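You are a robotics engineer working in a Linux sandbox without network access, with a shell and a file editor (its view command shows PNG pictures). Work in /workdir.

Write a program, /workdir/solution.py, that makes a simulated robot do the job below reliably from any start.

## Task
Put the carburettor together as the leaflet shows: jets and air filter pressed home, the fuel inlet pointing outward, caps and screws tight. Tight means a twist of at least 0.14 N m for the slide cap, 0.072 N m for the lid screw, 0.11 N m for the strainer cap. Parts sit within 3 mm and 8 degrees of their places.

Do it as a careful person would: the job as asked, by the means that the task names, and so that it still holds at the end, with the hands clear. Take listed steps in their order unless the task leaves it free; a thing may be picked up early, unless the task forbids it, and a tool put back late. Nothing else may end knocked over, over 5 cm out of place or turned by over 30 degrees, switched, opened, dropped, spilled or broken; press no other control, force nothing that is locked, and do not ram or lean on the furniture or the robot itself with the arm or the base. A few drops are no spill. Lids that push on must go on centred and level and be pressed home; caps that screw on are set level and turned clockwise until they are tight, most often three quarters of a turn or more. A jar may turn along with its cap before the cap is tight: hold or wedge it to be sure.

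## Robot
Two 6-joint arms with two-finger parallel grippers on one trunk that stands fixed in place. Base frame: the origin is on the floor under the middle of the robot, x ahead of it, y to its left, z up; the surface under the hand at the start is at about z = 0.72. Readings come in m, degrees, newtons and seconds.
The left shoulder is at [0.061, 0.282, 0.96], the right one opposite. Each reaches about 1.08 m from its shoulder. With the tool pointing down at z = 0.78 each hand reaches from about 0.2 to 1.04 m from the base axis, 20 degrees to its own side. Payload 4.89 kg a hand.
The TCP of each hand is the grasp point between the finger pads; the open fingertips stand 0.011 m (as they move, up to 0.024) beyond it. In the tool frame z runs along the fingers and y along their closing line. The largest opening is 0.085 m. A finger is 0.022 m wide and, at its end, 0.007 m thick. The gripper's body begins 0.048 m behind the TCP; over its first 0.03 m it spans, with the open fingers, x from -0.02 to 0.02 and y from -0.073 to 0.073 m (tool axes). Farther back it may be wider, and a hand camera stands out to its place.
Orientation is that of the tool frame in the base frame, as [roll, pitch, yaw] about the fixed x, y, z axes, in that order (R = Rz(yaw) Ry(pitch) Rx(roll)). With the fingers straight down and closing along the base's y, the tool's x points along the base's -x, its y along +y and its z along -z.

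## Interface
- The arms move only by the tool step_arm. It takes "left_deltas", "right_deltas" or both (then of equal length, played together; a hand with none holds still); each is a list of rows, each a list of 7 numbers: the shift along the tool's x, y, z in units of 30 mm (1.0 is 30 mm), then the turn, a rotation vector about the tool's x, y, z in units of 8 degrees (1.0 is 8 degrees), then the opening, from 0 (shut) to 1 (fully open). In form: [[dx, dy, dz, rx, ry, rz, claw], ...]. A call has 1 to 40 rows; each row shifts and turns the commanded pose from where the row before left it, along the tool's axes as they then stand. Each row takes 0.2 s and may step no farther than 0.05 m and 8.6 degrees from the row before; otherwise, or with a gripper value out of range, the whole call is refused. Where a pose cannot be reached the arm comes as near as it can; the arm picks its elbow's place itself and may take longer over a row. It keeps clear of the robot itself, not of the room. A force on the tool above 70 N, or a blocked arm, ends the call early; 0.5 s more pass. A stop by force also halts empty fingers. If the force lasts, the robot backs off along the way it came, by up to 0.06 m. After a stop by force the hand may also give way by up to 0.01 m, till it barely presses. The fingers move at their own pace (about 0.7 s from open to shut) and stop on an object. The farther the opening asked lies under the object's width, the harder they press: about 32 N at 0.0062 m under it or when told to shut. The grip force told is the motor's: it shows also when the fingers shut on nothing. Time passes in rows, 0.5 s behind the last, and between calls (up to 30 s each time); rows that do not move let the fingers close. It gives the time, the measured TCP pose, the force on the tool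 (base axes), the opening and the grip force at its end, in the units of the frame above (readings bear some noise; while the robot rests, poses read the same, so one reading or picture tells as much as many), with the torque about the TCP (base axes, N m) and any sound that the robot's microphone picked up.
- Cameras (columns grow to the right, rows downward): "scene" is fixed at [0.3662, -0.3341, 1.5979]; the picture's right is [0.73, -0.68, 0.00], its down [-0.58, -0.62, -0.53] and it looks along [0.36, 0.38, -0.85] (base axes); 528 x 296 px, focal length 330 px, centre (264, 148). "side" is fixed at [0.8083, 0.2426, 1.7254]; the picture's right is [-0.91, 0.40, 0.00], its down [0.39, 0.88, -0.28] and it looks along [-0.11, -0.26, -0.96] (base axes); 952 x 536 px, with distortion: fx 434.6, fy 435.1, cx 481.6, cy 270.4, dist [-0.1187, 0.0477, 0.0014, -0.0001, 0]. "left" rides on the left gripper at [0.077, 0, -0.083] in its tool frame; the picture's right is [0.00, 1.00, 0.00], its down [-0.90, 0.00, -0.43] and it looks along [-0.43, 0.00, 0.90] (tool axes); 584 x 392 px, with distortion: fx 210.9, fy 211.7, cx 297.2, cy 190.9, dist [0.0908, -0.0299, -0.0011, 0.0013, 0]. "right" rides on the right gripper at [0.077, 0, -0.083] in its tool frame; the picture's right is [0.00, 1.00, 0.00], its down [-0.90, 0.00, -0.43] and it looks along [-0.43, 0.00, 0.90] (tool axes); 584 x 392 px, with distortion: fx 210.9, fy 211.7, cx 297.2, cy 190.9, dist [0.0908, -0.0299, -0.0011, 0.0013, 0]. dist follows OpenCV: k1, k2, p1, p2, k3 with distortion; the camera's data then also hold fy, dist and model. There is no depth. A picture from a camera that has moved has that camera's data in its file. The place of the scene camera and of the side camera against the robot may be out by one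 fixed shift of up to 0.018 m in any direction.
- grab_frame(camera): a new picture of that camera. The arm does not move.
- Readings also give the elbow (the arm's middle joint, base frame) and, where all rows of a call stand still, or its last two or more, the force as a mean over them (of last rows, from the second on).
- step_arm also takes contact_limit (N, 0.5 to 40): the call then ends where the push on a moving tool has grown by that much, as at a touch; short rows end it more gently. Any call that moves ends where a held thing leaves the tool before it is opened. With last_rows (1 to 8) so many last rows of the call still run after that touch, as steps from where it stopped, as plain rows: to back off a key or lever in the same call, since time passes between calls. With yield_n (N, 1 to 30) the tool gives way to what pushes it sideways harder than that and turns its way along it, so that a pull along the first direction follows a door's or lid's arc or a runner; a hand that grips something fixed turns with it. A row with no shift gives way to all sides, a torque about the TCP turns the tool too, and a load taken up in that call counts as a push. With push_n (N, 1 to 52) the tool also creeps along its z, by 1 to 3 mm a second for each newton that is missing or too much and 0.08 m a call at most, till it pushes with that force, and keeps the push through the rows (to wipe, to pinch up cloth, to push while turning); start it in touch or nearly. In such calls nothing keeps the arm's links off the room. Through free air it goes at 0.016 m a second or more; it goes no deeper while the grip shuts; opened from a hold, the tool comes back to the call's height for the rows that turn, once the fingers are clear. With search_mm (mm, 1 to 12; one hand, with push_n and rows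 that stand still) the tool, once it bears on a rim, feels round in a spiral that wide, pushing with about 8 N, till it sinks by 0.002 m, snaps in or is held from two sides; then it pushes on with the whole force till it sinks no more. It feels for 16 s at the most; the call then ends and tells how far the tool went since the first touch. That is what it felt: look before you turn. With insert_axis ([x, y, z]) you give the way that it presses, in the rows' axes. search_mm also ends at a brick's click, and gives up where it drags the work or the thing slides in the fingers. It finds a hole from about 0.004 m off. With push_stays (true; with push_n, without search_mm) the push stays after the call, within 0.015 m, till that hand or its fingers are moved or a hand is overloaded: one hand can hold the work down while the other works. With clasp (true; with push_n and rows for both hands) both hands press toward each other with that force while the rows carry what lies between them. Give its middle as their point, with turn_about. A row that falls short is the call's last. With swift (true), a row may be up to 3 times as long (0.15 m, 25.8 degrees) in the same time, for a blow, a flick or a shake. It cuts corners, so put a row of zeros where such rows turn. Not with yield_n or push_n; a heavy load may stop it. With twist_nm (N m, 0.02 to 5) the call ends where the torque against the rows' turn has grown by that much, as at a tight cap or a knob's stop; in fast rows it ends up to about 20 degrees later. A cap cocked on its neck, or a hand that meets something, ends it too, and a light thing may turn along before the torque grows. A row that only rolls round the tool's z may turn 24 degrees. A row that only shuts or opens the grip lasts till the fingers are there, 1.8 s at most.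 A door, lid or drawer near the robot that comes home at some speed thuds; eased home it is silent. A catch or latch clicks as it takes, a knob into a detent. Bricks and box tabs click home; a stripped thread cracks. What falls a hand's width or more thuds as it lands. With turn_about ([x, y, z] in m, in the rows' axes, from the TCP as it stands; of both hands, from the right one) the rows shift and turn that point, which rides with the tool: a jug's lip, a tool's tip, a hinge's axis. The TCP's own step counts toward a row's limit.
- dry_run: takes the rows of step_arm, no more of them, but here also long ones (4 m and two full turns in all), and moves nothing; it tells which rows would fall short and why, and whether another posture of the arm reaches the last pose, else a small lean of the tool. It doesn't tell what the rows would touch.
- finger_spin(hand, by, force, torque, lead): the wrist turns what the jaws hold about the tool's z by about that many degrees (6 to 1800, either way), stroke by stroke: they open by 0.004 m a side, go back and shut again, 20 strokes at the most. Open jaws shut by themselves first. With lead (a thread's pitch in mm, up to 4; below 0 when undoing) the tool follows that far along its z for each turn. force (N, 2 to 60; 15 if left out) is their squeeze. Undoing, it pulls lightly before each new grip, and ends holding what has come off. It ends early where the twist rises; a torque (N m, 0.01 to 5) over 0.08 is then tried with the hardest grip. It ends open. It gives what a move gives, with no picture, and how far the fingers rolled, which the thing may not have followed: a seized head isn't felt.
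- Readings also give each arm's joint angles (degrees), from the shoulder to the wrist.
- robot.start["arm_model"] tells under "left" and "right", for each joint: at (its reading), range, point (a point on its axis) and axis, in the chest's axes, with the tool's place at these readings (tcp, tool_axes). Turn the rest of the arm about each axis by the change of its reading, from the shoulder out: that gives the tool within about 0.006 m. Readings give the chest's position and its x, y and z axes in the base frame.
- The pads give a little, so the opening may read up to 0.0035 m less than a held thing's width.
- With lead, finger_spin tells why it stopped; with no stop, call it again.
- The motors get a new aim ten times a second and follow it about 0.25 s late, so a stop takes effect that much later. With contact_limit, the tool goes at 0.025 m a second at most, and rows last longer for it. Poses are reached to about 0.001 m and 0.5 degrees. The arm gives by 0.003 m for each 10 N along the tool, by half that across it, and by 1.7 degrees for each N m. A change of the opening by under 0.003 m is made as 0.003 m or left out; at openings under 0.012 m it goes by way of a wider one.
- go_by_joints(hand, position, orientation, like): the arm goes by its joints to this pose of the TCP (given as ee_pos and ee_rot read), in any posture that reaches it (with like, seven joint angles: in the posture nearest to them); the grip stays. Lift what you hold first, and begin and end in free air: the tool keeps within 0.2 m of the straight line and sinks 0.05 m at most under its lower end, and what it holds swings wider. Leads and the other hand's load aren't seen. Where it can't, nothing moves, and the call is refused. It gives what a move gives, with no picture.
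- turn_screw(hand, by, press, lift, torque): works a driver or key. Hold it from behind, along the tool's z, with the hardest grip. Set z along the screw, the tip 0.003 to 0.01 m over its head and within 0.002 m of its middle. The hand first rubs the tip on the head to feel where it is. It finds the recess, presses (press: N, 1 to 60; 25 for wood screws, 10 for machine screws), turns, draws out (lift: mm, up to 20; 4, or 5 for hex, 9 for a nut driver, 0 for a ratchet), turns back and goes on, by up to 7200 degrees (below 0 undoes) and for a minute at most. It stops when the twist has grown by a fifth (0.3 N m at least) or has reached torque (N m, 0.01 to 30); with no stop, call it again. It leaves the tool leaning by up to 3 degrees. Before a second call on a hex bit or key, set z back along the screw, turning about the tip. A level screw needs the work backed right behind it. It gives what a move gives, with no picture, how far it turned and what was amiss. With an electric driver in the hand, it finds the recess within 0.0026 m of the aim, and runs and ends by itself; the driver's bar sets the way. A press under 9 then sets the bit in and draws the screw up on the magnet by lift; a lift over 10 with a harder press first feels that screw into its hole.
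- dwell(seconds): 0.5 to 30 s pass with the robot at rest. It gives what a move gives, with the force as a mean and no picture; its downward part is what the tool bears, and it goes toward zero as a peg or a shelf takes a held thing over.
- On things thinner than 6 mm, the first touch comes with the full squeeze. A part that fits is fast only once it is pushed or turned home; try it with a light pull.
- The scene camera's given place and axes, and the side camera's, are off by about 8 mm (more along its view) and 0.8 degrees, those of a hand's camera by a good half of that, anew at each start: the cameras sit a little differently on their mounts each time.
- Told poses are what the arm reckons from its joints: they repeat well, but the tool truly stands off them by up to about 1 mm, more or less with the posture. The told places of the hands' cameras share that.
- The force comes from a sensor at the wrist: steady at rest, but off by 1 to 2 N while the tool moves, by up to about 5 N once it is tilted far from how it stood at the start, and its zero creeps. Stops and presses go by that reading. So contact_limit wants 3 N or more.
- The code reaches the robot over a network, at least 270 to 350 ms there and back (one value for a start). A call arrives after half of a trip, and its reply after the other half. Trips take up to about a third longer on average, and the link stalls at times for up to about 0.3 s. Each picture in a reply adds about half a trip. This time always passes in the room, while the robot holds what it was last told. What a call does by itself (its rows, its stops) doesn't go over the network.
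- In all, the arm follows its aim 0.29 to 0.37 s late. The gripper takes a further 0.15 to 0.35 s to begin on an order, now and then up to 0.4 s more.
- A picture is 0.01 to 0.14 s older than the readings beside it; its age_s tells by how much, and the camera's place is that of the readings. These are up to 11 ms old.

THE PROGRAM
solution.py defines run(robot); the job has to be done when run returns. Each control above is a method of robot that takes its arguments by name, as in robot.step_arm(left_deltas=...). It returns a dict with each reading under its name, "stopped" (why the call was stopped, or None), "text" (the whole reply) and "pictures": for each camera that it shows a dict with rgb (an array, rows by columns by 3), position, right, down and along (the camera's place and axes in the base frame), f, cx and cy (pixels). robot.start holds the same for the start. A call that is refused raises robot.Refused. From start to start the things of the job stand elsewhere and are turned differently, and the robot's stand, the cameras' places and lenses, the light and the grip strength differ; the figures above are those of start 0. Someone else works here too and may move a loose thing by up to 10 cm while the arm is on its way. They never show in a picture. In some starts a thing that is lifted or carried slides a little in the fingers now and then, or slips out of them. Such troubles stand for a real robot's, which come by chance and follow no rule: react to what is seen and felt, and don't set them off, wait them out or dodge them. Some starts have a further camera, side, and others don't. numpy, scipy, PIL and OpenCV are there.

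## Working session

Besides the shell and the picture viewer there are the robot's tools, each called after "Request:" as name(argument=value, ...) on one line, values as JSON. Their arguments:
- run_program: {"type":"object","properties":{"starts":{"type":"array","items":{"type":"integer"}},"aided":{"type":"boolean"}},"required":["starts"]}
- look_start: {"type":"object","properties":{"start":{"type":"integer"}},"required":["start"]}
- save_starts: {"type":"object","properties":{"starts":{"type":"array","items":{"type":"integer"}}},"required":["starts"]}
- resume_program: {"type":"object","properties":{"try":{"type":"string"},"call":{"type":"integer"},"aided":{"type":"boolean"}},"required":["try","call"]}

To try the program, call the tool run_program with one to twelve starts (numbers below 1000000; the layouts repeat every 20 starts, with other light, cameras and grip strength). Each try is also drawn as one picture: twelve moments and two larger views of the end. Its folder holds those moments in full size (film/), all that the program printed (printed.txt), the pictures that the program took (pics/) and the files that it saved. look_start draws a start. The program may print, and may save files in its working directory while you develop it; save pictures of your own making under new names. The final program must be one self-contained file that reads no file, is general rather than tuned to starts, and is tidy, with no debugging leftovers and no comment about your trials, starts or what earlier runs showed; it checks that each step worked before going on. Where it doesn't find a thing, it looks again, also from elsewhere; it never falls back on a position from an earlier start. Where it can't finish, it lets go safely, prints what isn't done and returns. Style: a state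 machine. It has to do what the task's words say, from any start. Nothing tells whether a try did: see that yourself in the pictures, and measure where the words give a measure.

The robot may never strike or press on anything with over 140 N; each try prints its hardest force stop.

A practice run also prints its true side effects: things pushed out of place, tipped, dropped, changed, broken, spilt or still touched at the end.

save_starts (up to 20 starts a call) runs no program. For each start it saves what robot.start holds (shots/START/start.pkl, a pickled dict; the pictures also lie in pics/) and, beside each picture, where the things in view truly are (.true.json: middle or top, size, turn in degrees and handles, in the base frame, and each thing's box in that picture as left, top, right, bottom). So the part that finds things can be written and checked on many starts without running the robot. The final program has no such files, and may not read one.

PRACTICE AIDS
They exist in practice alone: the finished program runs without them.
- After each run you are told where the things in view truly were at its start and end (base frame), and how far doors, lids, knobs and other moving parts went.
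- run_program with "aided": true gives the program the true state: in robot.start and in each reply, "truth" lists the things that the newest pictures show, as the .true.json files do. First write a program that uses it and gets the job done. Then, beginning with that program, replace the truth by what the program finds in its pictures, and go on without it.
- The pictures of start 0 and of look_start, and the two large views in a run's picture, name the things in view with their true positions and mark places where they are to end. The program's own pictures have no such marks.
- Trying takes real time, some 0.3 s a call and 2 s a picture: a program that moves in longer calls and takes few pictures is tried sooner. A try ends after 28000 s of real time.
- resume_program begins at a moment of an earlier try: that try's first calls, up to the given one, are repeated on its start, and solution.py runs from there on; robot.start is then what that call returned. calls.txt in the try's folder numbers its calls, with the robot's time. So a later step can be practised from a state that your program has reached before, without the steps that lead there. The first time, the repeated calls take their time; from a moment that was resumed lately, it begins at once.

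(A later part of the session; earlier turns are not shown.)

```bash
cd /workdir && cat src/e_arm.py src/f_parts.py
```

```text
# ------------------------------------------------------------------------------------ arms and room

UPPER_ARM, FOREARM, WRIST_OFFSET, WRIST_LINK, HAND_LENGTH = 0.425, 0.392, 0.134, 0.0998, 0.2422
CAMERA = np.array([0.077, 0.0, -0.083])
FULL_OPENING = 0.085
STIFFNESS = 2500.0


def down(yaw):
    """Tool axes with the fingers straight down; at yaw 0 the camera is on the robot's side."""
    return frame(-Z, -heading(yaw))


class Room:
    """All that the arms must keep clear of, placed from the carburettor body."""

    def __init__(self, parts):
        self.body = self.leaflet = None
        self.parts = parts

    def solids(self, skip=()):
        fixed = [Solid(shape, self.body) for shape in [BODY] + FITTINGS]
        return fixed + [part.solid for part in self.parts if part.solid and not part.holder and part not in skip]

    def cloud(self, skip=()):
        return np.vstack([solid.skin for solid in self.solids(skip)])

    def floor_gap(self, points):
        local = self.body.local(points)
        return np.min([piece.distance(local) for piece in (BOARD, BENCH, BODY.pieces[0])], 0)

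    def furniture_gap(self, points):
        local = self.body.local(points)
        return np.minimum(np.min([piece.distance(local) for piece in (WALL, *CLUTTER)], 0),
                          LEAFLET.distance(self.leaflet.local(points)))

    def height(self, point):
        """How high a point is over the board."""
        return self.body.local(point)[..., 2]

    def headroom(self, points):
        """How far the points may sink before one of them meets the ground."""
        local = self.body.local(points)
        return min(np.min(local[:, 2] - GROUND.under(local + 1.5 * MM * side)) for side in (X, -X, Y, -Y))


class Hand:
    """One arm: its readings, its kinematics, collision-free travel and its camera."""

    def __init__(self, robot, side, room):
        self.robot, self.side, self.room = robot, side, room
        self.sign = 1 if side == "left" else -1
        self.shoulder = np.add(robot.start["chest position"], robot.start["arm_model"][side]["point"][0])
        self.other = None
        self.mount, self.wood, self.offset = Pose(), np.array([150.0, 115.0, 75.0]), np.zeros(3)
        self.load, self.grip = None, None
        self.read(robot.start)
        self.aim, self.opening = self.pose, FULL_OPENING

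    def read(self, reply):
        """Takes over a reply's readings; offset makes both arms agree on where the body is."""
        side = self.side
        axes = Rotation.from_euler("xyz", reply[side + "_ee_rot"], degrees=True).as_matrix()
        self.pose = Pose(reply[side + "_ee_pos"] + self.offset, axes)
        self.force, self.moment = np.array(reply[side + "_wrist_force"]), np.array(reply[side + "_moment"])
        self.width, self.reply = reply[side + "_gripper_width"], reply
        return reply

    @property
    def fingers(self):
        return Solid(gripper(self.width), self.pose)

    @property
    def tips(self):
        return self.pose(finger_reach(self.width) * Z)

    @property
    def held(self):
        return Solid(self.load.shape, self.pose * self.load.pose)

    def hold(self, solid):
        self.load = Solid(solid.shape, self.pose.inverse() * solid.pose)

    # Kinematics

    def wrist_axes(self, p, pointing):
        """The arm's heading, its sideways axis and the middle wrist axis for a tool place and direction."""
        x, y, _ = p - HAND_LENGTH * pointing - self.shoulder
        ahead = heading(np.degrees(np.arctan2(y, x) + self.sign * np.arcsin(WRIST_OFFSET / max(np.hypot(x, y), 0.14))))
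        sideways = np.cross(Z, ahead)
        return ahead, sideways, unit(np.cross(pointing, sideways))

    def roll(self, pose):
        """The last joint's angle, counted anticlockwise as seen from the wrist."""
        zero = -self.wrist_axes(pose.p, pose.axis)[2]
        return np.degrees(np.arctan2(dot(np.cross(zero, pose.R[:, 0]), -pose.axis), dot(zero, pose.R[:, 0])))

    def rolled(self, p, pointing, roll):
        return Pose(p, turn(-pointing, roll) @ frame(pointing, -self.wrist_axes(p, pointing)[2]))

    def links(self, pose):
        """Balls (x, y, z, radius) that fill the arm at this tool pose; None where it cannot be reached."""
        ahead, sideways, middle = self.wrist_axes(pose.p, pose.axis)
        wrist = pose.p - HAND_LENGTH * pose.axis
        bend = wrist - WRIST_LINK * middle
        out, up = dot(bend - self.shoulder, ahead), bend[2] - self.shoulder[2]
        cosine = (out ** 2 + up ** 2 - UPPER_ARM ** 2 - FOREARM ** 2) / (2 * UPPER_ARM * FOREARM)
        if not -0.85 < cosine < 0.97 or abs(self.roll(pose)) > 168 or abs(dot(sideways, pose.axis)) > 0.93:
            return None
        elbow_angle = np.arccos(cosine)
        lean = np.arctan2(out, up) - np.arctan2(FOREARM * np.sin(elbow_angle), UPPER_ARM + FOREARM * cosine)
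        pitch = np.degrees(lean + elbow_angle - np.arctan2(dot(middle, ahead), middle[2])) + 90
        if not 10 < pitch < 230:
            return None
        outward = self.sign * sideways
        elbow = self.shoulder + UPPER_ARM * (np.sin(lean) * ahead + np.cos(lean) * Z)
        knuckle = bend + WRIST_OFFSET * outward
        bones = [(self.shoulder - 0.138 * outward, elbow - 0.138 * outward, 0.065, 6), (elbow, knuckle, 0.05, 8),
                 (knuckle + 0.008 * outward, bend, 0.052, 4), (bend - 0.015 * middle, wrist, 0.052, 3),
                 (wrist - 0.015 * pose.axis, wrist + 0.09 * pose.axis, 0.05, 4)]
        return np.vstack([np.c_[np.linspace(a, b, n), np.full(n, radius)] for a, b, radius, n in bones])

    def checker(self, skip=(), width=None, floor=True, carrying=True, rival_pose=None, meeting=False):
        """A function that tells how much room a tool pose has to spare, up to 2 cm; below zero is none."""
        room, other, shape = self.room, self.other, gripper(self.width if width is None else width)
        cloud, rival_pose = room.cloud(skip), rival_pose or other.pose
        rival_arm, rival_hand = other.links(rival_pose), rival_pose(gripper(other.width).skin)
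        if other.load and not meeting:
            rival_hand = np.vstack([rival_hand, rival_pose(other.load.skin)])

        def spare(pose):
            balls = self.links(pose)
            if balls is None:
                return -1.0
            centres, radii, skin = balls[:, :3], balls[:, 3], pose(shape.skin)
            gaps = [0.02, np.min(np.minimum(room.furniture_gap(centres), room.floor_gap(centres)) - radii) - 8 * MM,
                    room.furniture_gap(skin).min() - 2 * MM,
                    room.floor_gap(skin if floor else skin[shape.skin[:, 2] < -0.01]).min(),
                    np.min(length(skin[::4, None] - centres[6:14]) - radii[6:14]) - 0.02,
                    np.min(length(rival_hand[::9, None] - centres) - radii) - 0.02,
                    shape.gap_to(pose.local(rival_hand)) - (0 if meeting else 8 * MM)]
            if rival_arm is not None:
                gaps += [np.min(length(centres[:, None] - rival_arm[:, :3]) - radii[:, None] - rival_arm[:, 3]) - 0.025,
                         np.min(shape.distance(pose.local(rival_arm[:, :3])) - rival_arm[:, 3]) - 0.02]
            if min(gaps) < -0.02:
                return min(gaps)
            gaps.append(shape.gap_to(pose.local(cloud)))
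            low = balls[room.height(centres) - radii < 0.15]
            if len(low):
                gaps.append(np.min(length(cloud[::15, None] - low[:, :3]) - low[:, 3]) - 8 * MM)
            if self.load and carrying:
                carried = Solid(self.load.shape, pose * self.load.pose)
                gaps += [room.floor_gap(carried.skin[::3]).min(), room.furniture_gap(carried.skin[::3]).min(),
                         carried.shape.gap_to(carried.pose.local(cloud)),
                         carried.shape.gap_to(carried.pose.local(rival_hand))]
            return min(gaps)

        return spare

    # Motion

    def leg(self, start, goal, step=0.035, degrees=7.0):
        """Poses along a straight line on which the wrist rolls the way that its joint allows."""
        rolls, tip = (self.roll(start), self.roll(goal)), angle(start.axis, goal.axis)
        count = int(max(1, length(goal.p - start.p) / step + 1, (tip + abs(rolls[1] - rolls[0])) / degrees + 1))
        while True:
            poses = [start] + [self.rolled(start.p + t * (goal.p - start.p),
                                           turn(np.cross(start.axis, goal.axis), t * tip) @ start.axis,
                                           rolls[0] + t * (rolls[1] - rolls[0]))
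                                for t in np.arange(1, count + 1) / count]
            if max(length(a.step_to(b)[3:]) for a, b in zip(poses, poses[1:])) < np.radians(degrees + 1):
                return poses[1:]
            count += 1 + count // 4

    def routes(self, start, goal):
        """Ways from one pose to another as lists of corners, the shorter ones first."""
        yield [goal]
        for height in (0.15, 0.19, 0.25, 0.33, 0.4):
            level = self.room.body.p[2] + height
            for back in (0.0, 0.06, 0.15):
                over = [pose.shifted(max(level - pose.p[2], 0) * (Z - back / height * X)) for pose in (start, goal)]
                yield over + [goal]
                middle = (over[0].p + over[1].p) / 2 - back * X
                yield [over[0], self.rolled(middle, -Z, (self.roll(start) + self.roll(goal)) / 2), over[1], goal]

    def plan(self, goal):
        spare = self.checker()
        at_start, at_goal = spare(self.aim), spare(goal)
        if at_goal < 0:
            return None
        for corners in self.routes(self.aim, goal):
            def is_clear(pose):
                allowed = min(0.012, at_start + 0.15 * length(pose.p - self.aim.p) - 1.5 * MM,
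                              at_goal + 0.15 * length(pose.p - goal.p) - 1.5 * MM)
                return spare(pose) >= allowed

            if all(map(is_clear, corners)) and all(
                    is_clear(pose) for a, b in zip([self.aim] + corners, corners) for pose in self.leg(a, b, 0.015, 8)):
                return corners
        return None

    def send(self, poses, rest=2, **options):
        """Plays the poses as rows, then rests; returns why the robot stopped short, if it did."""
        rows = []
        for pose in poses:
            step = self.aim.inverse() * pose
            rows.append([*(step.p / 0.03), *(Rotation.from_matrix(step.R).as_rotvec(degrees=True) / 8)])
            self.aim = pose
        rows = [[float(v) for v in (*row, self.opening / FULL_OPENING)] for row in rows + [[0] * 6] * rest]
        for first in range(0, len(rows), 40):
            reply = self.read(self.robot.step_arm(**{self.side + "_deltas": rows[first:first + 40]}, **options))
            if reply["stopped"]:
                self.aim = self.pose
                return reply["stopped"]
        return None

    def follow(self, corners, tolerance=0.7 * MM):
        """Moves through free air and makes up for what the arm is off at the end."""
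        poses, start = [], self.aim
        for corner in corners:
            if length(start.step_to(corner)) > 1e-4:
                leg = self.leg(start, corner)
                poses += leg[:-1] + self.leg(([start] + leg)[-2], corner, 0.012) + [corner]
            start = corner
        stopped = self.send(poses)
        for attempt in range(4):
            error = self.pose.step_to(corners[-1])
            if stopped or length(error[:3]) > 0.03:
                self.aim = self.pose
                raise Trouble(f"the {self.side} arm did not get through: {stopped or 'it fell short'}")
            if attempt == 3 or length(error[:3]) < tolerance and length(error[3:]) < np.radians(0.4):
                break
            self.aim = self.pose
            stopped = self.send(self.leg(self.aim, corners[-1]))

    def travel(self, goal, tolerance=0.7 * MM):
        corners = self.plan(goal)
        if corners is None:
            raise Trouble(f"no clear way for the {self.side} arm")
        self.follow(corners, tolerance)

    def slide(self, by, step=0.01, **options):
        """A straight move without planning, for use close to the work."""
        count = int(length(by) / step) + 1
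        return self.send([self.aim.shifted(np.multiply(by, (k + 1) / count)) for k in range(count)], **options)

    def feel(self, by, force=4.0, step=0.004):
        """A slow straight move that ends at a touch; tells whether there was one."""
        return self.slide(by, step, contact_limit=force) is not None

    def twist(self, degrees, step=20, **options):
        """Rolls the tool clockwise as seen from the wrist."""
        count = int(abs(degrees) / step) + 1
        return self.send([self.aim * Pose(R=turn(Z, degrees * (k + 1) / count)) for k in range(count)], **options)

    def set_opening(self, width):
        width = float(np.clip(width, 0, FULL_OPENING))
        if width != self.opening:
            self.opening = width
            self.send([], 3)

    def park(self):
        place = Pose((0.38, 0.32 * self.sign, 1.04), down(0))
        if length(self.pose.step_to(place)) > 0.03:
            self.travel(place, 0.02)

    # Looking

    def view(self, picture):
        return View(dict(picture, position=picture["position"] + self.offset), self.mount, self.wood, self.pose, self.width)

    def snap(self):
        return self.view(self.robot.grab_frame(camera=self.side)["pictures"][self.side])

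    def look(self, poses, margin=0.01):
        """Takes a picture from the first of the poses that can be reached safely."""
        spare = self.checker()
        for pose in itertools.islice((pose for pose in poses if spare(pose) >= margin), 4):
            corners = self.plan(pose)
            if corners:
                self.follow(corners, 0.01)
                return self.snap()
        return None

    def look_at(self, points, directions, skip=()):
        """Takes a close picture of the points, from an early one of the directions if the view is open."""
        target, options = points.mean(0), []
        screens = self.room.solids(skip) + [self.other.fingers, Solid(LEAFLET_SHAPE, self.room.leaflet)]
        for rank, toward in enumerate(directions):
            hidden = np.any([screen.hides(target + 0.15 * toward, points) for screen in screens], 0).mean()
            for distance, bearing, off_axis in itertools.product((0.13, 0.15, 0.18, 0.22), range(1, 360, 30), (0, 12, 24)):
                axes = frame(-toward, heading(bearing)) @ turn(Y, off_axis)
                pose = Pose(target + distance * toward - axes @ CAMERA, axes)
                cost = (distance / 0.02 + max(angle(pose.axis, -Z) - 20, 0) / 15 + abs(off_axis - 12) / 24
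                        + abs(self.roll(pose) - self.roll(self.aim)) / 120 + rank / 3 + 6 * hidden)
                options.append((cost, pose))
        return self.look(pose for _, pose in sorted(options, key=lambda option: option[0]))


# -------------------------------------------------------------------------------- parts and grips

DROP, PRESS, CAP, FLANGE, TOOL = "drop", "press", "cap", "flange", "tool"
READY, PASSING, ROUGH = "ready", "passing", "rough"
PAD = 11 * MM


@dataclass(eq=False)
class Part:
    """A loose thing: how it looks, how it is gripped and where it belongs. Heights count from its foot."""
    name: str
    shape: Shape
    colour: int             # the colour that first gives it away
    spot_height: float      # how high that colour stands over the ground
    tilts: tuple            # how it may rest on flat ground, in degrees from upright
    top: tuple              # for the grip from above: where the fingertips end, and its width there
    stem: tuple             # for the grip that passes it on: where the fingers end, and its width there
    belly: tuple            # where it is easiest to take, and its width there
    fit: str                # how it is secured
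    seat: tuple             # where its foot belongs, in the body's frame
    entry: float            # how high its foot is as it first meets the carburettor
    release: float          # how high its foot is as the fingers let go
    crown: float            # how high a fingertip is that touches it once it is home
    torque: float = 0.0     # the twist that it is tightened to
    two_ended: bool = False
    solid: Solid = None     # where it was last seen
    holder: "Hand" = None
    done: bool = False

    def __post_init__(self):
        for name in ("spot_height", "top", "stem", "belly", "seat", "entry", "release", "crown"):
            setattr(self, name, np.multiply(getattr(self, name), MM))


def make_parts():
    """The parts in the leaflet's order."""
    screws = [Part(f"{side} lid screw", SCREW, GREY, 4, (80, 180), (12.7, 9), (11, 4), (14.5, 9),
                   DROP, (x, 54, 66.3), 79, 69, 86) for side, x in (("near", -30), ("far", 30))]
    return [
        Part("throttle slide", SLIDE, BRASS, 16, (0, 90, 180), (26, 19), (23, 19), (18, 19),
             DROP, (0, 0, 42), 85.5, 61, 85.5),
        Part("spring", SPRING, GREY, 12, (0, 90), (22, 11), (20, 11), (16, 11),
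             DROP, (0, 0, 56), 85.5, 65, 88, two_ended=True),
        Part("slide cap", SLIDE_CAP, GREY, 12, (0, 146), (4, 34), (6, 34), (7, 34),
             CAP, (0, 0, 78), 88, 81, 100, 0.2),
        Part("main jet", MAIN_JET, BRASS, 5, (84,), (26, 11), (21.5, 5.3), (30, 11),
             PRESS, (14, -34, 41.5), 64.5, 48, 78.5),
        Part("idle jet", IDLE_JET, BRASS, 4, (90,), (18.5, 8), (14.5, 4), (22.5, 8),
             PRESS, (-14, -34, 48.5), 64.5, 55, 77.5),
        Part("float", FLOAT, CREAM, 20, (0, 90), (16, 30), (13, 30), (12, 30),
             DROP, (0, 54, 40), 76.8, 62.5, 74),
        Part("gasket", GASKET, RED, 8, (0,), (-5, 48), (0, 48), (0, 48),
             FLANGE, (0, 54, 73.3), 78.5, 78.8, 76.8, two_ended=True),
        Part("lid", LID, GREY, 8, (0,), (23.5, 18), (0, 48), (28, 18),
             FLANGE, (0, 54, 74.8), 76.8, 74.8, 106.8),
        *screws,
        Part("screwdriver", SCREWDRIVER, GREEN, 22, (90,), (164, 32), (152, 28), (140, 28),
             TOOL, (0, 0, 0), 0, 0, 0, 0.11),
        Part("strainer", STRAINER, CREAM, 12, (0, 90), (12, 12), (10, 12), (10, 12),
             DROP, (0, 54, 87), 106.8, 96.3, 107, two_ended=True),
        Part("strainer cap", STRAINER_CAP, BRASS, 12, (0, 90, 180), (8, 26), (6, 26), (9.5, 26),
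             CAP, (0, 54, 98), 106.8, 101, 117, 0.16),
        Part("air filter", FILTER, GREY, 40, (0, 90), (30, 56), (26, 56), (28, 56),
             PRESS, (-52, 0, 60), 72.3, 68, 103)]


@dataclass
class Grip:
    """A way to take a part: what it serves, the tool's pose and the widths shut and open."""
    purpose: str
    pose: Pose
    width: float
    cost: float = 0.0
    opening: float = 0.0
    grounded: bool = False


def tips_at(point, axes, width):
    """The tool pose that puts the middle between the fingertips at a point."""
    return Pose(point - finger_reach(width) * axes[:, 2], axes)


def ready_grips(part, solid):
    """Grips along the part's axis, with which it can be fitted."""
    height, width = part.top
    if part.shape is GASKET:
        ways = [(spin + flip, shift) for spin in (-20, 20) for flip in (0, 180) for shift in (-5 * MM, 5 * MM)]
    else:
        ways = [(spin, 0.0) for spin in range(0, 360, 15)]
    for spin, shift in ways:
        along = solid.pose.R @ heading(spin)
        yield Grip(READY, tips_at(solid.pose(height * Z) + shift * along, frame(-solid.pose.axis, along), width), width)


def foot_grips(part, solid):
    """Grips on the foot of a part that stands on its head."""
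    height, width = part.stem
    for spin in range(0, 360, 15):
        axes = frame(solid.pose.axis, solid.pose.R @ heading(spin))
        yield Grip(PASSING, tips_at(solid.pose(min(height, 12 * MM) * Z), axes, width), width)


def side_grips(part, solid):
    """Grips across the stem of a part that the other hand holds out."""
    height, width = part.stem
    for spin, flip in itertools.product(range(0, 360, 30), (1, -1)):
        axes = frame(solid.pose.R @ heading(spin), flip * solid.pose.axis)
        yield Grip(PASSING, tips_at(solid.pose((height - PAD) * Z) + axes[:, 2] * width / 3, axes, width), width)


def crosswise(axis, leans, pitches):
    """Tool axes, near to straight down, whose fingers close across an axis; each with its lean and pitch."""
    level = unit(np.cross(Z, axis + 1e-6 * X))
    for lean, pitch, flip in itertools.product(leans, pitches, (1, -1)):
        closing = flip * turn(axis, lean) @ level
        pointing = turn(closing, pitch) @ unit(dot(Z, closing) * closing - Z)
        yield frame(pointing, np.cross(closing, pointing)), lean, pitch


def sunk(grip, room, deepest):
    """Pushes a grip along the fingers as far as the ground allows, and tells how far that is."""
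    fingers = np.vstack([gripper(width).skin for width in (grip.width, grip.width + 10 * MM)])
    fingers = fingers[fingers[:, 2] > 0]
    depth = min(deepest, (room.headroom(grip.pose(fingers)) - 0.3 * MM) / -grip.pose.axis[2])
    grip.pose, grip.grounded = grip.pose.shifted(depth * grip.pose.axis), depth < deepest
    return depth


def stem_grips(part, solid, room):
    """Grips across a lying part that leave its head free for the other hand."""
    height, width = part.stem
    axis = solid.pose.axis
    for axes, lean, pitch in crosswise(axis, (0, 8, -8, 16, -16, 26, -26), (0, 8, -8, 16, -16, 26, -26, 38, -38)):
        rise = -dot(axis, axes[:, 2])
        if abs(rise) < 0.3:
            edge = solid.pose((height - 12 * MM * max(rise, 0) - 3 * MM * abs(rise)) * Z)
            grip = Grip(PASSING, tips_at(edge - PAD * np.sign(dot(axis, axes[:, 0])) * axes[:, 0], axes, width), width)
            depth = sunk(grip, room, width / 3 + 3 * MM)
            depth = min(depth, depth - 6 * MM * rise)
            grip.cost = (abs(lean) + abs(pitch)) / 16 + 3 * abs(rise) + 2 * max(2 - depth / MM, 0)
            if depth > 0.9 * MM:
                yield grip


def rough_grips(part, solid, room):
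    """Any grips that will do to lift a part out of an awkward place."""
    height, width = part.belly
    axis, extent = solid.pose.axis, np.ptp(part.shape.skin[:, 2])
    ways = [(axes, solid.pose(height * Z), width, abs(lean) + abs(pitch))
            for axes, lean, pitch in crosswise(axis, (0, 12, -12, 24, -24), (0, 15, -15))]
    if abs(axis[2]) < 0.3 and extent < 0.06:
        ways += [(frame(turn(axis, lean) @ -Z, flip * np.cross(axis, Z)), solid.middle, extent, 20 + abs(lean))
                 for lean in (0, 15, -15) for flip in (1, -1)]
    for (axes, point, width, slant), shift in itertools.product(ways, (0, 4, -4, 7.5, -7.5)):
        grip = Grip(ROUGH, tips_at(point + shift * MM * axes[:, 0], axes, width), width, slant / 16 + abs(shift) / 5)
        if sunk(grip, room, 5 * MM) > 1.5 * MM:
            yield grip


def lies_between(grip, solid):
    """Whether the pads would close on the part at the expected width and on nothing wider."""
    x, y, z = grip.pose.local(solid.skin).T
    between = (np.abs(x) < PAD) & (z < finger_reach(grip.width))
    return between.any() and np.abs(y[between]).max() < grip.width / 2 + 2.2 * MM


def best_grip(hand, part, grips):
    """The grip with the most room around it, and how wide to open for it; None if there is no room."""
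    best, best_merit = None, -np.inf
    checkers = {}
    for grip in sorted(grips, key=lambda grip: grip.cost):
        if best_merit >= 8 - grip.cost:
            break
        if not lies_between(grip, part.solid):
            continue
        for slack in (12 * MM, 8 * MM, 5 * MM):
            opening = min(grip.width + slack, FULL_OPENING)
            if opening not in checkers:
                checkers[opening] = hand.checker([part], opening, floor=not grip.grounded)
            spare = min(checkers[opening](grip.pose.shifted(-back * grip.pose.axis)) for back in (0, 0.015, 0.04))
            merit = min(spare / MM, 5) + slack / (4 * MM) - grip.cost
            if spare > 0.6 * MM and merit > best_merit:
                best, best_merit, grip.opening = grip, merit, opening
            if spare > 5 * MM or spare < -5 * MM:
                break
    return best
```

```bash
cd /workdir && cat src/g_skills.py src/h_machine.py
```

```text
# ----------------------------------------------------------------------------------------- skills

def slant(bearing, elevation):
    return np.cos(np.radians(elevation)) * heading(bearing) + np.sin(np.radians(elevation)) * Z


def bearing_of(v):
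    return np.degrees(np.arctan2(v[1], v[0]))


def look_around(hand, solid, skip):
    """Close pictures of a spot from three sides."""
    hand.set_opening(FULL_OPENING)
    points = solid.pose(solid.shape.feelers[:16])
    first = -1 if hand.roll(hand.aim) < 0 else 1
    views = [hand.look_at(points, [slant(180 + first * (roll + off), elevation)
                                   for off, elevation in ((0, 56), (25, 56), (-25, 56), (0, 70), (50, 66), (-50, 66))], skip)
             for roll in (105, 0, -105)]
    return [view for view in views if view]


def sharpen(solid, views, room, screens):
    """Refines a resting part's pose; on flat ground only its place and heading are in doubt."""
    flat = np.ptp(GROUND.under(room.body.local(solid.skin))) == 0
    freedom = np.r_[1.5 * MM, 1.5 * MM, 0.5 * MM, np.radians([0.2, 0.2, 4])] if flat else spread(1.5, 4)
    return refine(solid, views, freedom, screens, (3, 3, 2, 2, 1.5, 1.2))


def shut(hand, part, grip, solid):
    """Closes the fingers on the part and makes sure that they have it."""
    hand.set_opening(grip.width - 2.5 * MM if part.shape is GASKET else 0.0)
    hand.send([], 2)
    least = grip.width - (1.9 * MM if part.shape is GASKET else min(3.5 * MM, grip.width / 2))
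    if not least < hand.width < grip.width + (5 if grip.purpose == ROUGH else 2.5) * MM:
        found = hand.width
        hand.set_opening(grip.opening)
        hand.slide(-0.03 * hand.pose.axis)
        raise Trouble(f"the fingers shut to {found / MM:.1f} mm, not on the {part.name}")
    hand.load, hand.grip, part.holder = Solid(part.shape, grip.pose.inverse() * solid.pose), grip, hand


def let_go(hand, part, opening, back=0.03):
    """Opens the fingers and draws them off the part."""
    if part.holder is hand:
        part.solid, part.holder = hand.held, None
    hand.load = None
    hand.set_opening(opening)
    hand.slide(-back * hand.pose.axis)


def stand_off(grip, solid, gap):
    """The grip's pose, drawn back until the fingertips are so far from the part."""
    depth = finger_reach(grip.width) - grip.pose.local(solid.skin)[:, 2].min()
    return grip.pose.shifted(-(depth + gap) * grip.pose.axis)


def pick_up(hand, part, grip):
    room, solid = hand.room, part.solid
    hand.set_opening(grip.opening)
    hand.travel(stand_off(grip, solid, 0.012), 0.5 * MM)
    view = hand.snap()
    moved, share = refine(solid, [view], spread(1, 1), room.solids([part]))
    note("pre-grasp", share, length(moved.middle - solid.middle) / MM)
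    way = grip.pose.p - hand.pose.p
    overshoot = 2.5 * MM if grip.grounded else 0.0
    touched = hand.feel(grip.pose.axis * (dot(way, grip.pose.axis) + overshoot))
    short = dot(grip.pose.p - hand.pose.p, grip.pose.axis)
    note("approach", touched, short / MM)
    if touched and short > 2 * MM:
        hand.slide(-0.03 * hand.pose.axis)
        raise Trouble(f"the fingers met something over the {part.name}")
    if touched:
        hand.slide(-grip.pose.axis * (0.3 * MM + finger_reach(grip.width) - finger_reach(grip.opening)))
    shut(hand, part, grip, solid)
    if hand.slide(0.03 * Z):
        raise Trouble(f"the {part.name} did not come up")


def passing_room(giver, grip):
    """How much room the taker's fingers have beside the giver's."""
    taker = Solid(gripper(grip.opening), grip.pose)
    return min(a.shape.gap_to(a.pose.local(b.skin)) for a, b in ((taker, giver.fingers), (giver.fingers, taker)))


def passing_grips(giver, grips):
    """The grips that keep clear of the giver's fingers; those that close across the giver's cost least."""
    for grip in grips:
        grip.opening = grip.width + 9 * MM
        spare = passing_room(giver, grip)
        grip.cost = 2 * abs(dot(grip.pose.R[:, 1], giver.pose.R[:, 1])) - min(spare / MM, 2)
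        if spare > 0 and lies_between(grip, giver.held):
            yield grip


def meeting_pose(giver, grips):
    """A pose for the giver, with both hands near to straight down, at which the taker can come to the part."""
    taker, room, options = giver.other, giver.room, []
    for grip in sorted(grips, key=lambda grip: grip.cost)[:8]:
        relative = giver.pose.inverse() * grip.pose
        between = frame(Z - relative.axis, (0.6, 0.8, 0.1))
        for bearing, elevation, spin in itertools.product((0, 25, -25, 50, -50), (0, 15, -15, 35, -35), range(0, 360, 15)):
            axes = frame(slant(bearing - 90 * giver.sign, elevation), Z) @ turn(Z, spin) @ between.T
            lean = max(angle(axes[:, 2], -Z), angle(axes @ relative.axis, -Z))
            options.append((lean / 10 + abs(bearing) / 40 + grip.cost, axes, relative, grip))
    giver_spare = giver.checker()
    for _, axes, relative, grip in sorted(options, key=lambda option: option[0])[:1500]:
        for place in itertools.product((-0.14, -0.06), (-0.03,), (0.14, 0.2, 0.28)):
            pose = Pose(room.body(place), axes)
            takes = [pose * relative * Pose(-back * Z) for back in (0, 0.06)]
            if any(hand.links(p) is None or abs(hand.roll(p)) > 150 for hand, p in ((giver, pose), *zip([taker] * 2, takes))):
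                continue
            taker_spare = taker.checker(width=grip.opening, rival_pose=pose, meeting=True)
            if giver_spare(pose) > 0.015 and taker_spare(takes[0]) > 0 and taker_spare(takes[1]) > 0.015:
                return pose, pose * relative
    raise Trouble("the hands cannot meet")


def pass_on(giver, part, make_grips):
    """The other hand takes the part over, with one of the grips that make_grips offers."""
    taker = giver.other
    taker.park()
    pose, planned = meeting_pose(giver, list(passing_grips(giver, make_grips(part, giver.held))))
    giver.travel(pose)
    taker.set_opening(0.05)
    waiting = stand_off(Grip(READY, planned, part.top[1]), giver.held, 0.022)
    views = [taker.look([waiting * Pose(-back * Z, turn(Z, roll)) for back in (0, 0.02) for roll in rolls], 0.005)
             for rolls in ((80, -80, 55, -55), (0, 15, -15))]
    views = [view for view in views if view]
    seen, share = track(giver.held, giver.fingers, views, [giver.fingers])
    note("passing", len(views), share, giver.held.pose.step_to(seen.pose), views=views, solid=seen)
    if len(views) < 2 or share < 0.25:
        raise Trouble(f"the {part.name} does not show in the fingers")
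    giver.hold(seen)
    grips = [grip for grip in passing_grips(giver, make_grips(part, seen))
             if taker.checker(width=grip.opening, meeting=True)(grip.pose) > 0]
    if not grips:
        raise Trouble(f"the {part.name} has slid too far into the fingers")
    grip = min(grips, key=lambda grip: grip.cost + length(planned.step_to(grip.pose)[3:]) * 2)
    taker.set_opening(grip.opening)
    taker.follow([stand_off(grip, seen, 0.008)], 0.4 * MM)
    touched = taker.feel(grip.pose.axis * dot(grip.pose.p - taker.pose.p, grip.pose.axis))
    note("taker", touched, taker.pose.local(grip.pose.p) / MM)
    if touched and length(grip.pose.p - taker.pose.p) > 1.5 * MM:
        taker.slide(-0.03 * taker.pose.axis)
        raise Trouble("the hands met too soon")
    shut(taker, part, grip, seen)
    let_go(giver, part, giver.grip.width + 12 * MM, 0.05)
    giver.park()


def free_spots(room, part):
    """Places on the board with nothing near them, the handiest first."""
    spots = room.body(np.array(list(itertools.product(range(-100, 71, 10), range(-320, 321, 10), [0]))) * MM)
    cloud = room.cloud([part])[::7]
    spare = np.array([length((cloud - spot)[:, :2]).min() for spot in spots]) - part.shape.reach
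    spare[BODY.pieces[0].distance(room.body.local(spots) + 4 * MM * Z) < 0.02] = 0
    return spots[np.argsort(length(spots - part.holder.tips) / 15 - np.minimum(spare, 0.035))]


def set_down(hand, part, poses):
    """Lowers the part to the ground in the first of the tool poses that has room, and lets go."""
    spare = hand.checker(width=hand.width + 10 * MM, carrying=False)
    for pose in poses:
        lowest = hand.room.headroom(pose(np.vstack([hand.load.skin, gripper(hand.width).skin])))
        pose = pose.shifted((0.012 - lowest) * Z)
        if spare(pose) > 6 * MM and hand.plan(pose):
            hand.travel(pose)
            hand.feel(-0.016 * Z)
            let_go(hand, part, hand.width + 10 * MM, 0.04)
            return
    raise Trouble(f"there is no room to put the {part.name} down")


def over_seat(room, part, height, spin):
    """The part's pose on its seat's axis, with its foot at this height."""
    return room.body * Pose((*part.seat[:2], height), turn(Z, spin))


def fitting_spin(hand, part, load):
    """Of the ways round in which the part may go in, the one that leaves the hand most room; None if none does."""
    spare = hand.checker([part], hand.grip.width + 5 * MM if hand.load else part.top[1] + 5 * MM, carrying=False)
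    options = []
    for spin in range(0, 360, 15 if part.shape.is_round else 180 if part.two_ended else 360):
        pose = over_seat(hand.room, part, part.release + 4 * MM, spin) * load.inverse()
        room_left = min(spare(pose), spare(pose.shifted(0.03 * Z)))
        if room_left > 0.5 * MM:
            options.append((min(room_left / MM, 4) + dot(pose.R[:, 0], unit(hand.sign * Y - X)), spin))
    return max(options)[1] if options else None


def measure_held(hand, part):
    """Finds the held part against the body, with the hand's own camera and from the side with the other."""
    room, other = hand.room, hand.other
    foot = hand.held.skin[np.argsort(hand.held.skin[:, 2])[:150:10]]
    side = bearing_of(hand.pose.R[:, 1] * np.sign(dot(hand.pose.R[:, 1], other.sign * Y - 0.8 * X)))
    other.set_opening(FULL_OPENING)
    views = [hand.snap(), other.look_at(foot, [slant(side + off, elevation) for elevation in (28, 40)
                                               for off in (0, 20, -20, 40, -40, 180, 60, -60)])]
    screens = [hand.fingers, *(solid for solid in room.solids() if solid.shape not in FITTINGS)]
    views = [register(view, room.body, [hand.held] + [s for s in screens if s.shape is not BODY]) for view in views if view]
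    seen, share = track(hand.held, hand.fingers, views, screens)
    note("held", len(views), share, hand.held.pose.step_to(seen.pose), views=views, solid=seen)
    if share < 0.25:
        raise Trouble(f"the {part.name} does not show in the fingers")
    hand.hold(seen)


def fingers_over(hand, point, width, skip):
    """An upright tool pose with the fingertips at the point, turned to where there is most room."""
    spare = hand.checker(skip, width)
    poses = [tips_at(point, down(yaw), width) for yaw in range(0, 360, 15)]
    return max(poses, key=lambda pose: min(spare(pose.shifted(3 * MM * Z)) / MM, 3)
               - abs(hand.roll(pose) - hand.roll(hand.aim)) / 90)


def press_on(hand, part, start, force):
    """Presses on the part's top with the shut fingers; gives how much too high it still stands."""
    room = hand.room
    hand.set_opening(0.0)
    pose = fingers_over(hand, room.body((*part.seat[:2], part.crown)), 0.0, [part])
    hand.travel(pose.shifted((start - part.crown + 6 * MM) * Z))
    hand.feel((part.crown - start - 10 * MM) * Z)
    first = room.height(hand.tips) - part.crown
    if force > 4:
        hand.feel(-(max(first, 0) + force / STIFFNESS + 4 * MM) * Z, force - 4, 0.002)
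    excess = room.height(hand.tips) - part.crown
    note("press", first / MM, excess / MM, hand.force, hand.reply["text"][-200:])
    hand.slide(0.03 * Z)
    return excess


# ------------------------------------------------------------------------------- the state machine

CALIBRATION_VIEWS = [(0, 11, 0.14), (0, -35, 0.16), (45, -35, 0.16), (90, -35, 0.16), (90, 11, 0.14),
                     (45, 11, 0.14), (-45, 11, 0.14), (-90, 11, 0.14), (-90, -15, 0.15), (-45, -30, 0.16)]
SEARCH_ORDER = [SCREWDRIVER, FILTER, LID, GASKET, SLIDE_CAP, FLOAT, STRAINER_CAP, SLIDE, MAIN_JET, SPRING, STRAINER,
                IDLE_JET, SCREW]
MOST_SETBACKS = 8


class Assembly:
    """Each state is a method that does its work and returns the next state."""

    def __init__(self, robot):
        self.robot, self.room = robot, Room(make_parts())
        self.hands = right, left = Hand(robot, "right", self.room), Hand(robot, "left", self.room)
        right.other, left.other = left, right
        self.part = self.resting_place = None
        self.setbacks, self.spin = 0, 0

    def step(self, state):
        try:
            return state()
        except (Trouble, self.robot.Refused) as trouble:
            print(f"{state.__name__}: {trouble}")
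            self.setbacks += 1
            return self.recover

    def by_nearness(self, point):
        return sorted(self.hands, key=lambda hand: -hand.sign * self.room.body.local(point)[1] + (hand.sign > 0) * 0.02)

    def calibrate(self):
        """Finds the body, and with it how each camera sits on its hand."""
        room = self.room
        level = 0.72 + BOARD_THICKNESS
        _, room.body = max((find_plate(hand.view(self.robot.start["pictures"][hand.side]), level) for hand in self.hands),
                           key=lambda found: found[0])
        room.leaflet = room.body * Pose((0.14, 0.047, -BOARD_THICKNESS), turn(Y, LEAFLET_LEAN))
        for hand in self.hands:
            hand.other.park()
            views = []
            for yaw, tilt, distance in CALIBRATION_VIEWS:
                axes = turn(Z, -hand.sign * yaw) @ turn(Y, tilt) @ down(0)
                views.append(hand.look([Pose(room.body(0.075 * Z) - axes @ (distance * unit((-0.2, 0, 1)) + CAMERA), axes)]))
            views = [view for view in views if view]
            hand.wood = wood_colour(views, room.body)
            for view in views:
                view.balance(hand.wood)
            hand.mount, body, share = calibrate(views, room.body, hand.mount)
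            note("calibrated", len(views), share, body.p, Pose().step_to(hand.mount))
            if hand is self.hands[0]:
                room.body = body
            else:
                hand.offset = room.body.p - body.p
                hand.aim = hand.aim.shifted(hand.offset)
                hand.read(hand.reply)
        return self.survey

    def survey(self):
        """Looks over the whole board and finds every part that is still loose, the large ones first."""
        room, views = self.room, []
        for hand in reversed(self.hands):
            hand.other.park()
            hand.set_opening(FULL_OPENING)
            for k, y in enumerate(np.arange(0.03, 0.5, 0.065)):
                ways = [turn(Z, -hand.sign * yaw) @ turn(Y, tilt) @ down(0)
                        for yaw, tilt in ((90, 8), (90, 0), (60, 0), (90, -10), (45, -15))]
                views.append(hand.look(Pose(room.body((0.07 if k % 2 else -0.09, hand.sign * (y - back), 0.2)) - axes @ CAMERA, axes)
                                       for back in (0, 0.03, 0.06, 0.1) for axes in ways))
        views = [view for view in views if view]
        room.leaflet = find_leaflet(views, room.body * Pose((0.16, 0.047, -BOARD_THICKNESS), turn(Y, LEAFLET_LEAN)))
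        loose = [part for part in room.parts if not part.done]
        views = [view.without(room.solids(loose)) for view in views]
        for part in sorted(loose, key=lambda part: SEARCH_ORDER.index(part.shape)):
            score, part.solid = find(part, views, room)
            note("survey", part.name, score, room.body.local(part.solid.middle) / MM, solid=part.solid)
            views = [view.without([part.solid]) for view in views]
        return self.choose

    def choose(self):
        """Turns to the next part of the leaflet."""
        part = next((part for part in self.room.parts if not part.done), None)
        if part is not self.part:
            self.part, self.setbacks = part, 0
        return self.locate if part else self.finish

    def locate(self):
        """Looks closely where the part was last seen, and follows it if it lies elsewhere now."""
        room, part = self.room, self.part
        for _ in range(3):
            hand = self.by_nearness(part.solid.middle)[0]
            hand.other.park()
            views = look_around(hand, part.solid, [part])
            screens = room.solids([part])
            masked = [view.without(screens) for view in views]
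            score, solid = find(part, masked, room, (part.solid.middle, 0.015 + part.shape.reach / 2), 2)
            if score < 0.2:
                score, solid = find(part, masked, room, (part.solid.middle, 0.14))
            if score < 0.2:
                note("locate failed", score, views=views, solid=solid)
                return self.survey
            shift = length(solid.middle - part.solid.middle)
            part.solid, share = sharpen(solid, views, room, screens)
            note("locate", len(views), score, share, shift / MM, views=views, solid=part.solid)
            if shift < 0.03:
                return self.pick
        raise Trouble(f"the {part.name} does not stay in its place")

    def pick(self):
        """Takes the part ready to fit if it stands, to pass it on if it lies, or else anyhow."""
        room, part, solid = self.room, self.part, self.part.solid
        tilt = angle(solid.pose.axis, Z)
        for rough, hand in itertools.product((False, True), self.by_nearness(solid.middle)):
            if rough:
                grips = rough_grips(part, solid, room)
            elif tilt < 35:
                grips = [grip for grip in ready_grips(part, solid) if part.shape.is_round
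                         or fitting_spin(hand, part, grip.pose.inverse() * solid.pose) is not None]
            else:
                grips = foot_grips(part, solid) if tilt > 140 else stem_grips(part, solid, room)
            hand.other.park()
            grip = best_grip(hand, part, grips)
            if grip:
                note("grip", hand.side, grip.purpose, grip.opening / MM, grip.cost, angle(grip.pose.axis, -Z), grip.grounded)
                pick_up(hand, part, grip)
                if part.fit == TOOL:
                    self.resting_place = solid.pose
                return self.carry
        raise Trouble(f"there is no room to take the {part.name}")

    def carry(self):
        return {READY: self.align, PASSING: self.hand_over, ROUGH: self.set_aside}[self.part.holder.grip.purpose]

    def set_aside(self):
        """Puts the part down in the open, to be taken anew."""
        hand = self.part.holder
        poses = (Pose(spot - axes @ hand.load.middle, axes) for spot in free_spots(self.room, self.part)[:12]
                 for axes in (turn(Z, yaw) @ hand.pose.R for yaw in (0, 45, -45, 90, -90, 180)))
        set_down(hand, self.part, poses)
        return self.locate

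    def hand_over(self):
        pass_on(self.part.holder, self.part, ready_grips)
        return self.align

    def hover(self, gap):
        """The tool pose that holds the part so far over its seat's mouth."""
        return over_seat(self.room, self.part, self.part.entry + gap, self.spin) * self.part.holder.load.pose.inverse()

    def align(self):
        """Brings the part over its seat and measures how it sits in the fingers."""
        part, hand = self.part, self.part.holder
        hand.other.park()
        self.spin = fitting_spin(hand, part, hand.load.pose)
        if self.spin is None:
            raise Trouble(f"there is no room to fit the {part.name} with this grip")
        hand.travel(self.hover(0.018))
        if hand.feel(-0.012 * Z):
            hand.slide(0.006 * Z)
        measure_held(hand, part)
        hand.other.park()
        return self.insert

    def insert(self):
        """Lowers the part into its seat by feel."""
        part, hand = self.part, self.part.holder
        hand.follow([self.hover(2 * MM)], 0.25 * MM)
        note("hover", hand.pose.step_to(self.hover(2 * MM)))
        touched = hand.feel((part.release - self.room.height(hand.held.pose.p) - MM) * Z)
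        note("lowered", touched, self.room.body.local(hand.held.pose.p) / MM, hand.force)
        return None

    def recover(self):
        return None

    def finish(self):
        return None
```

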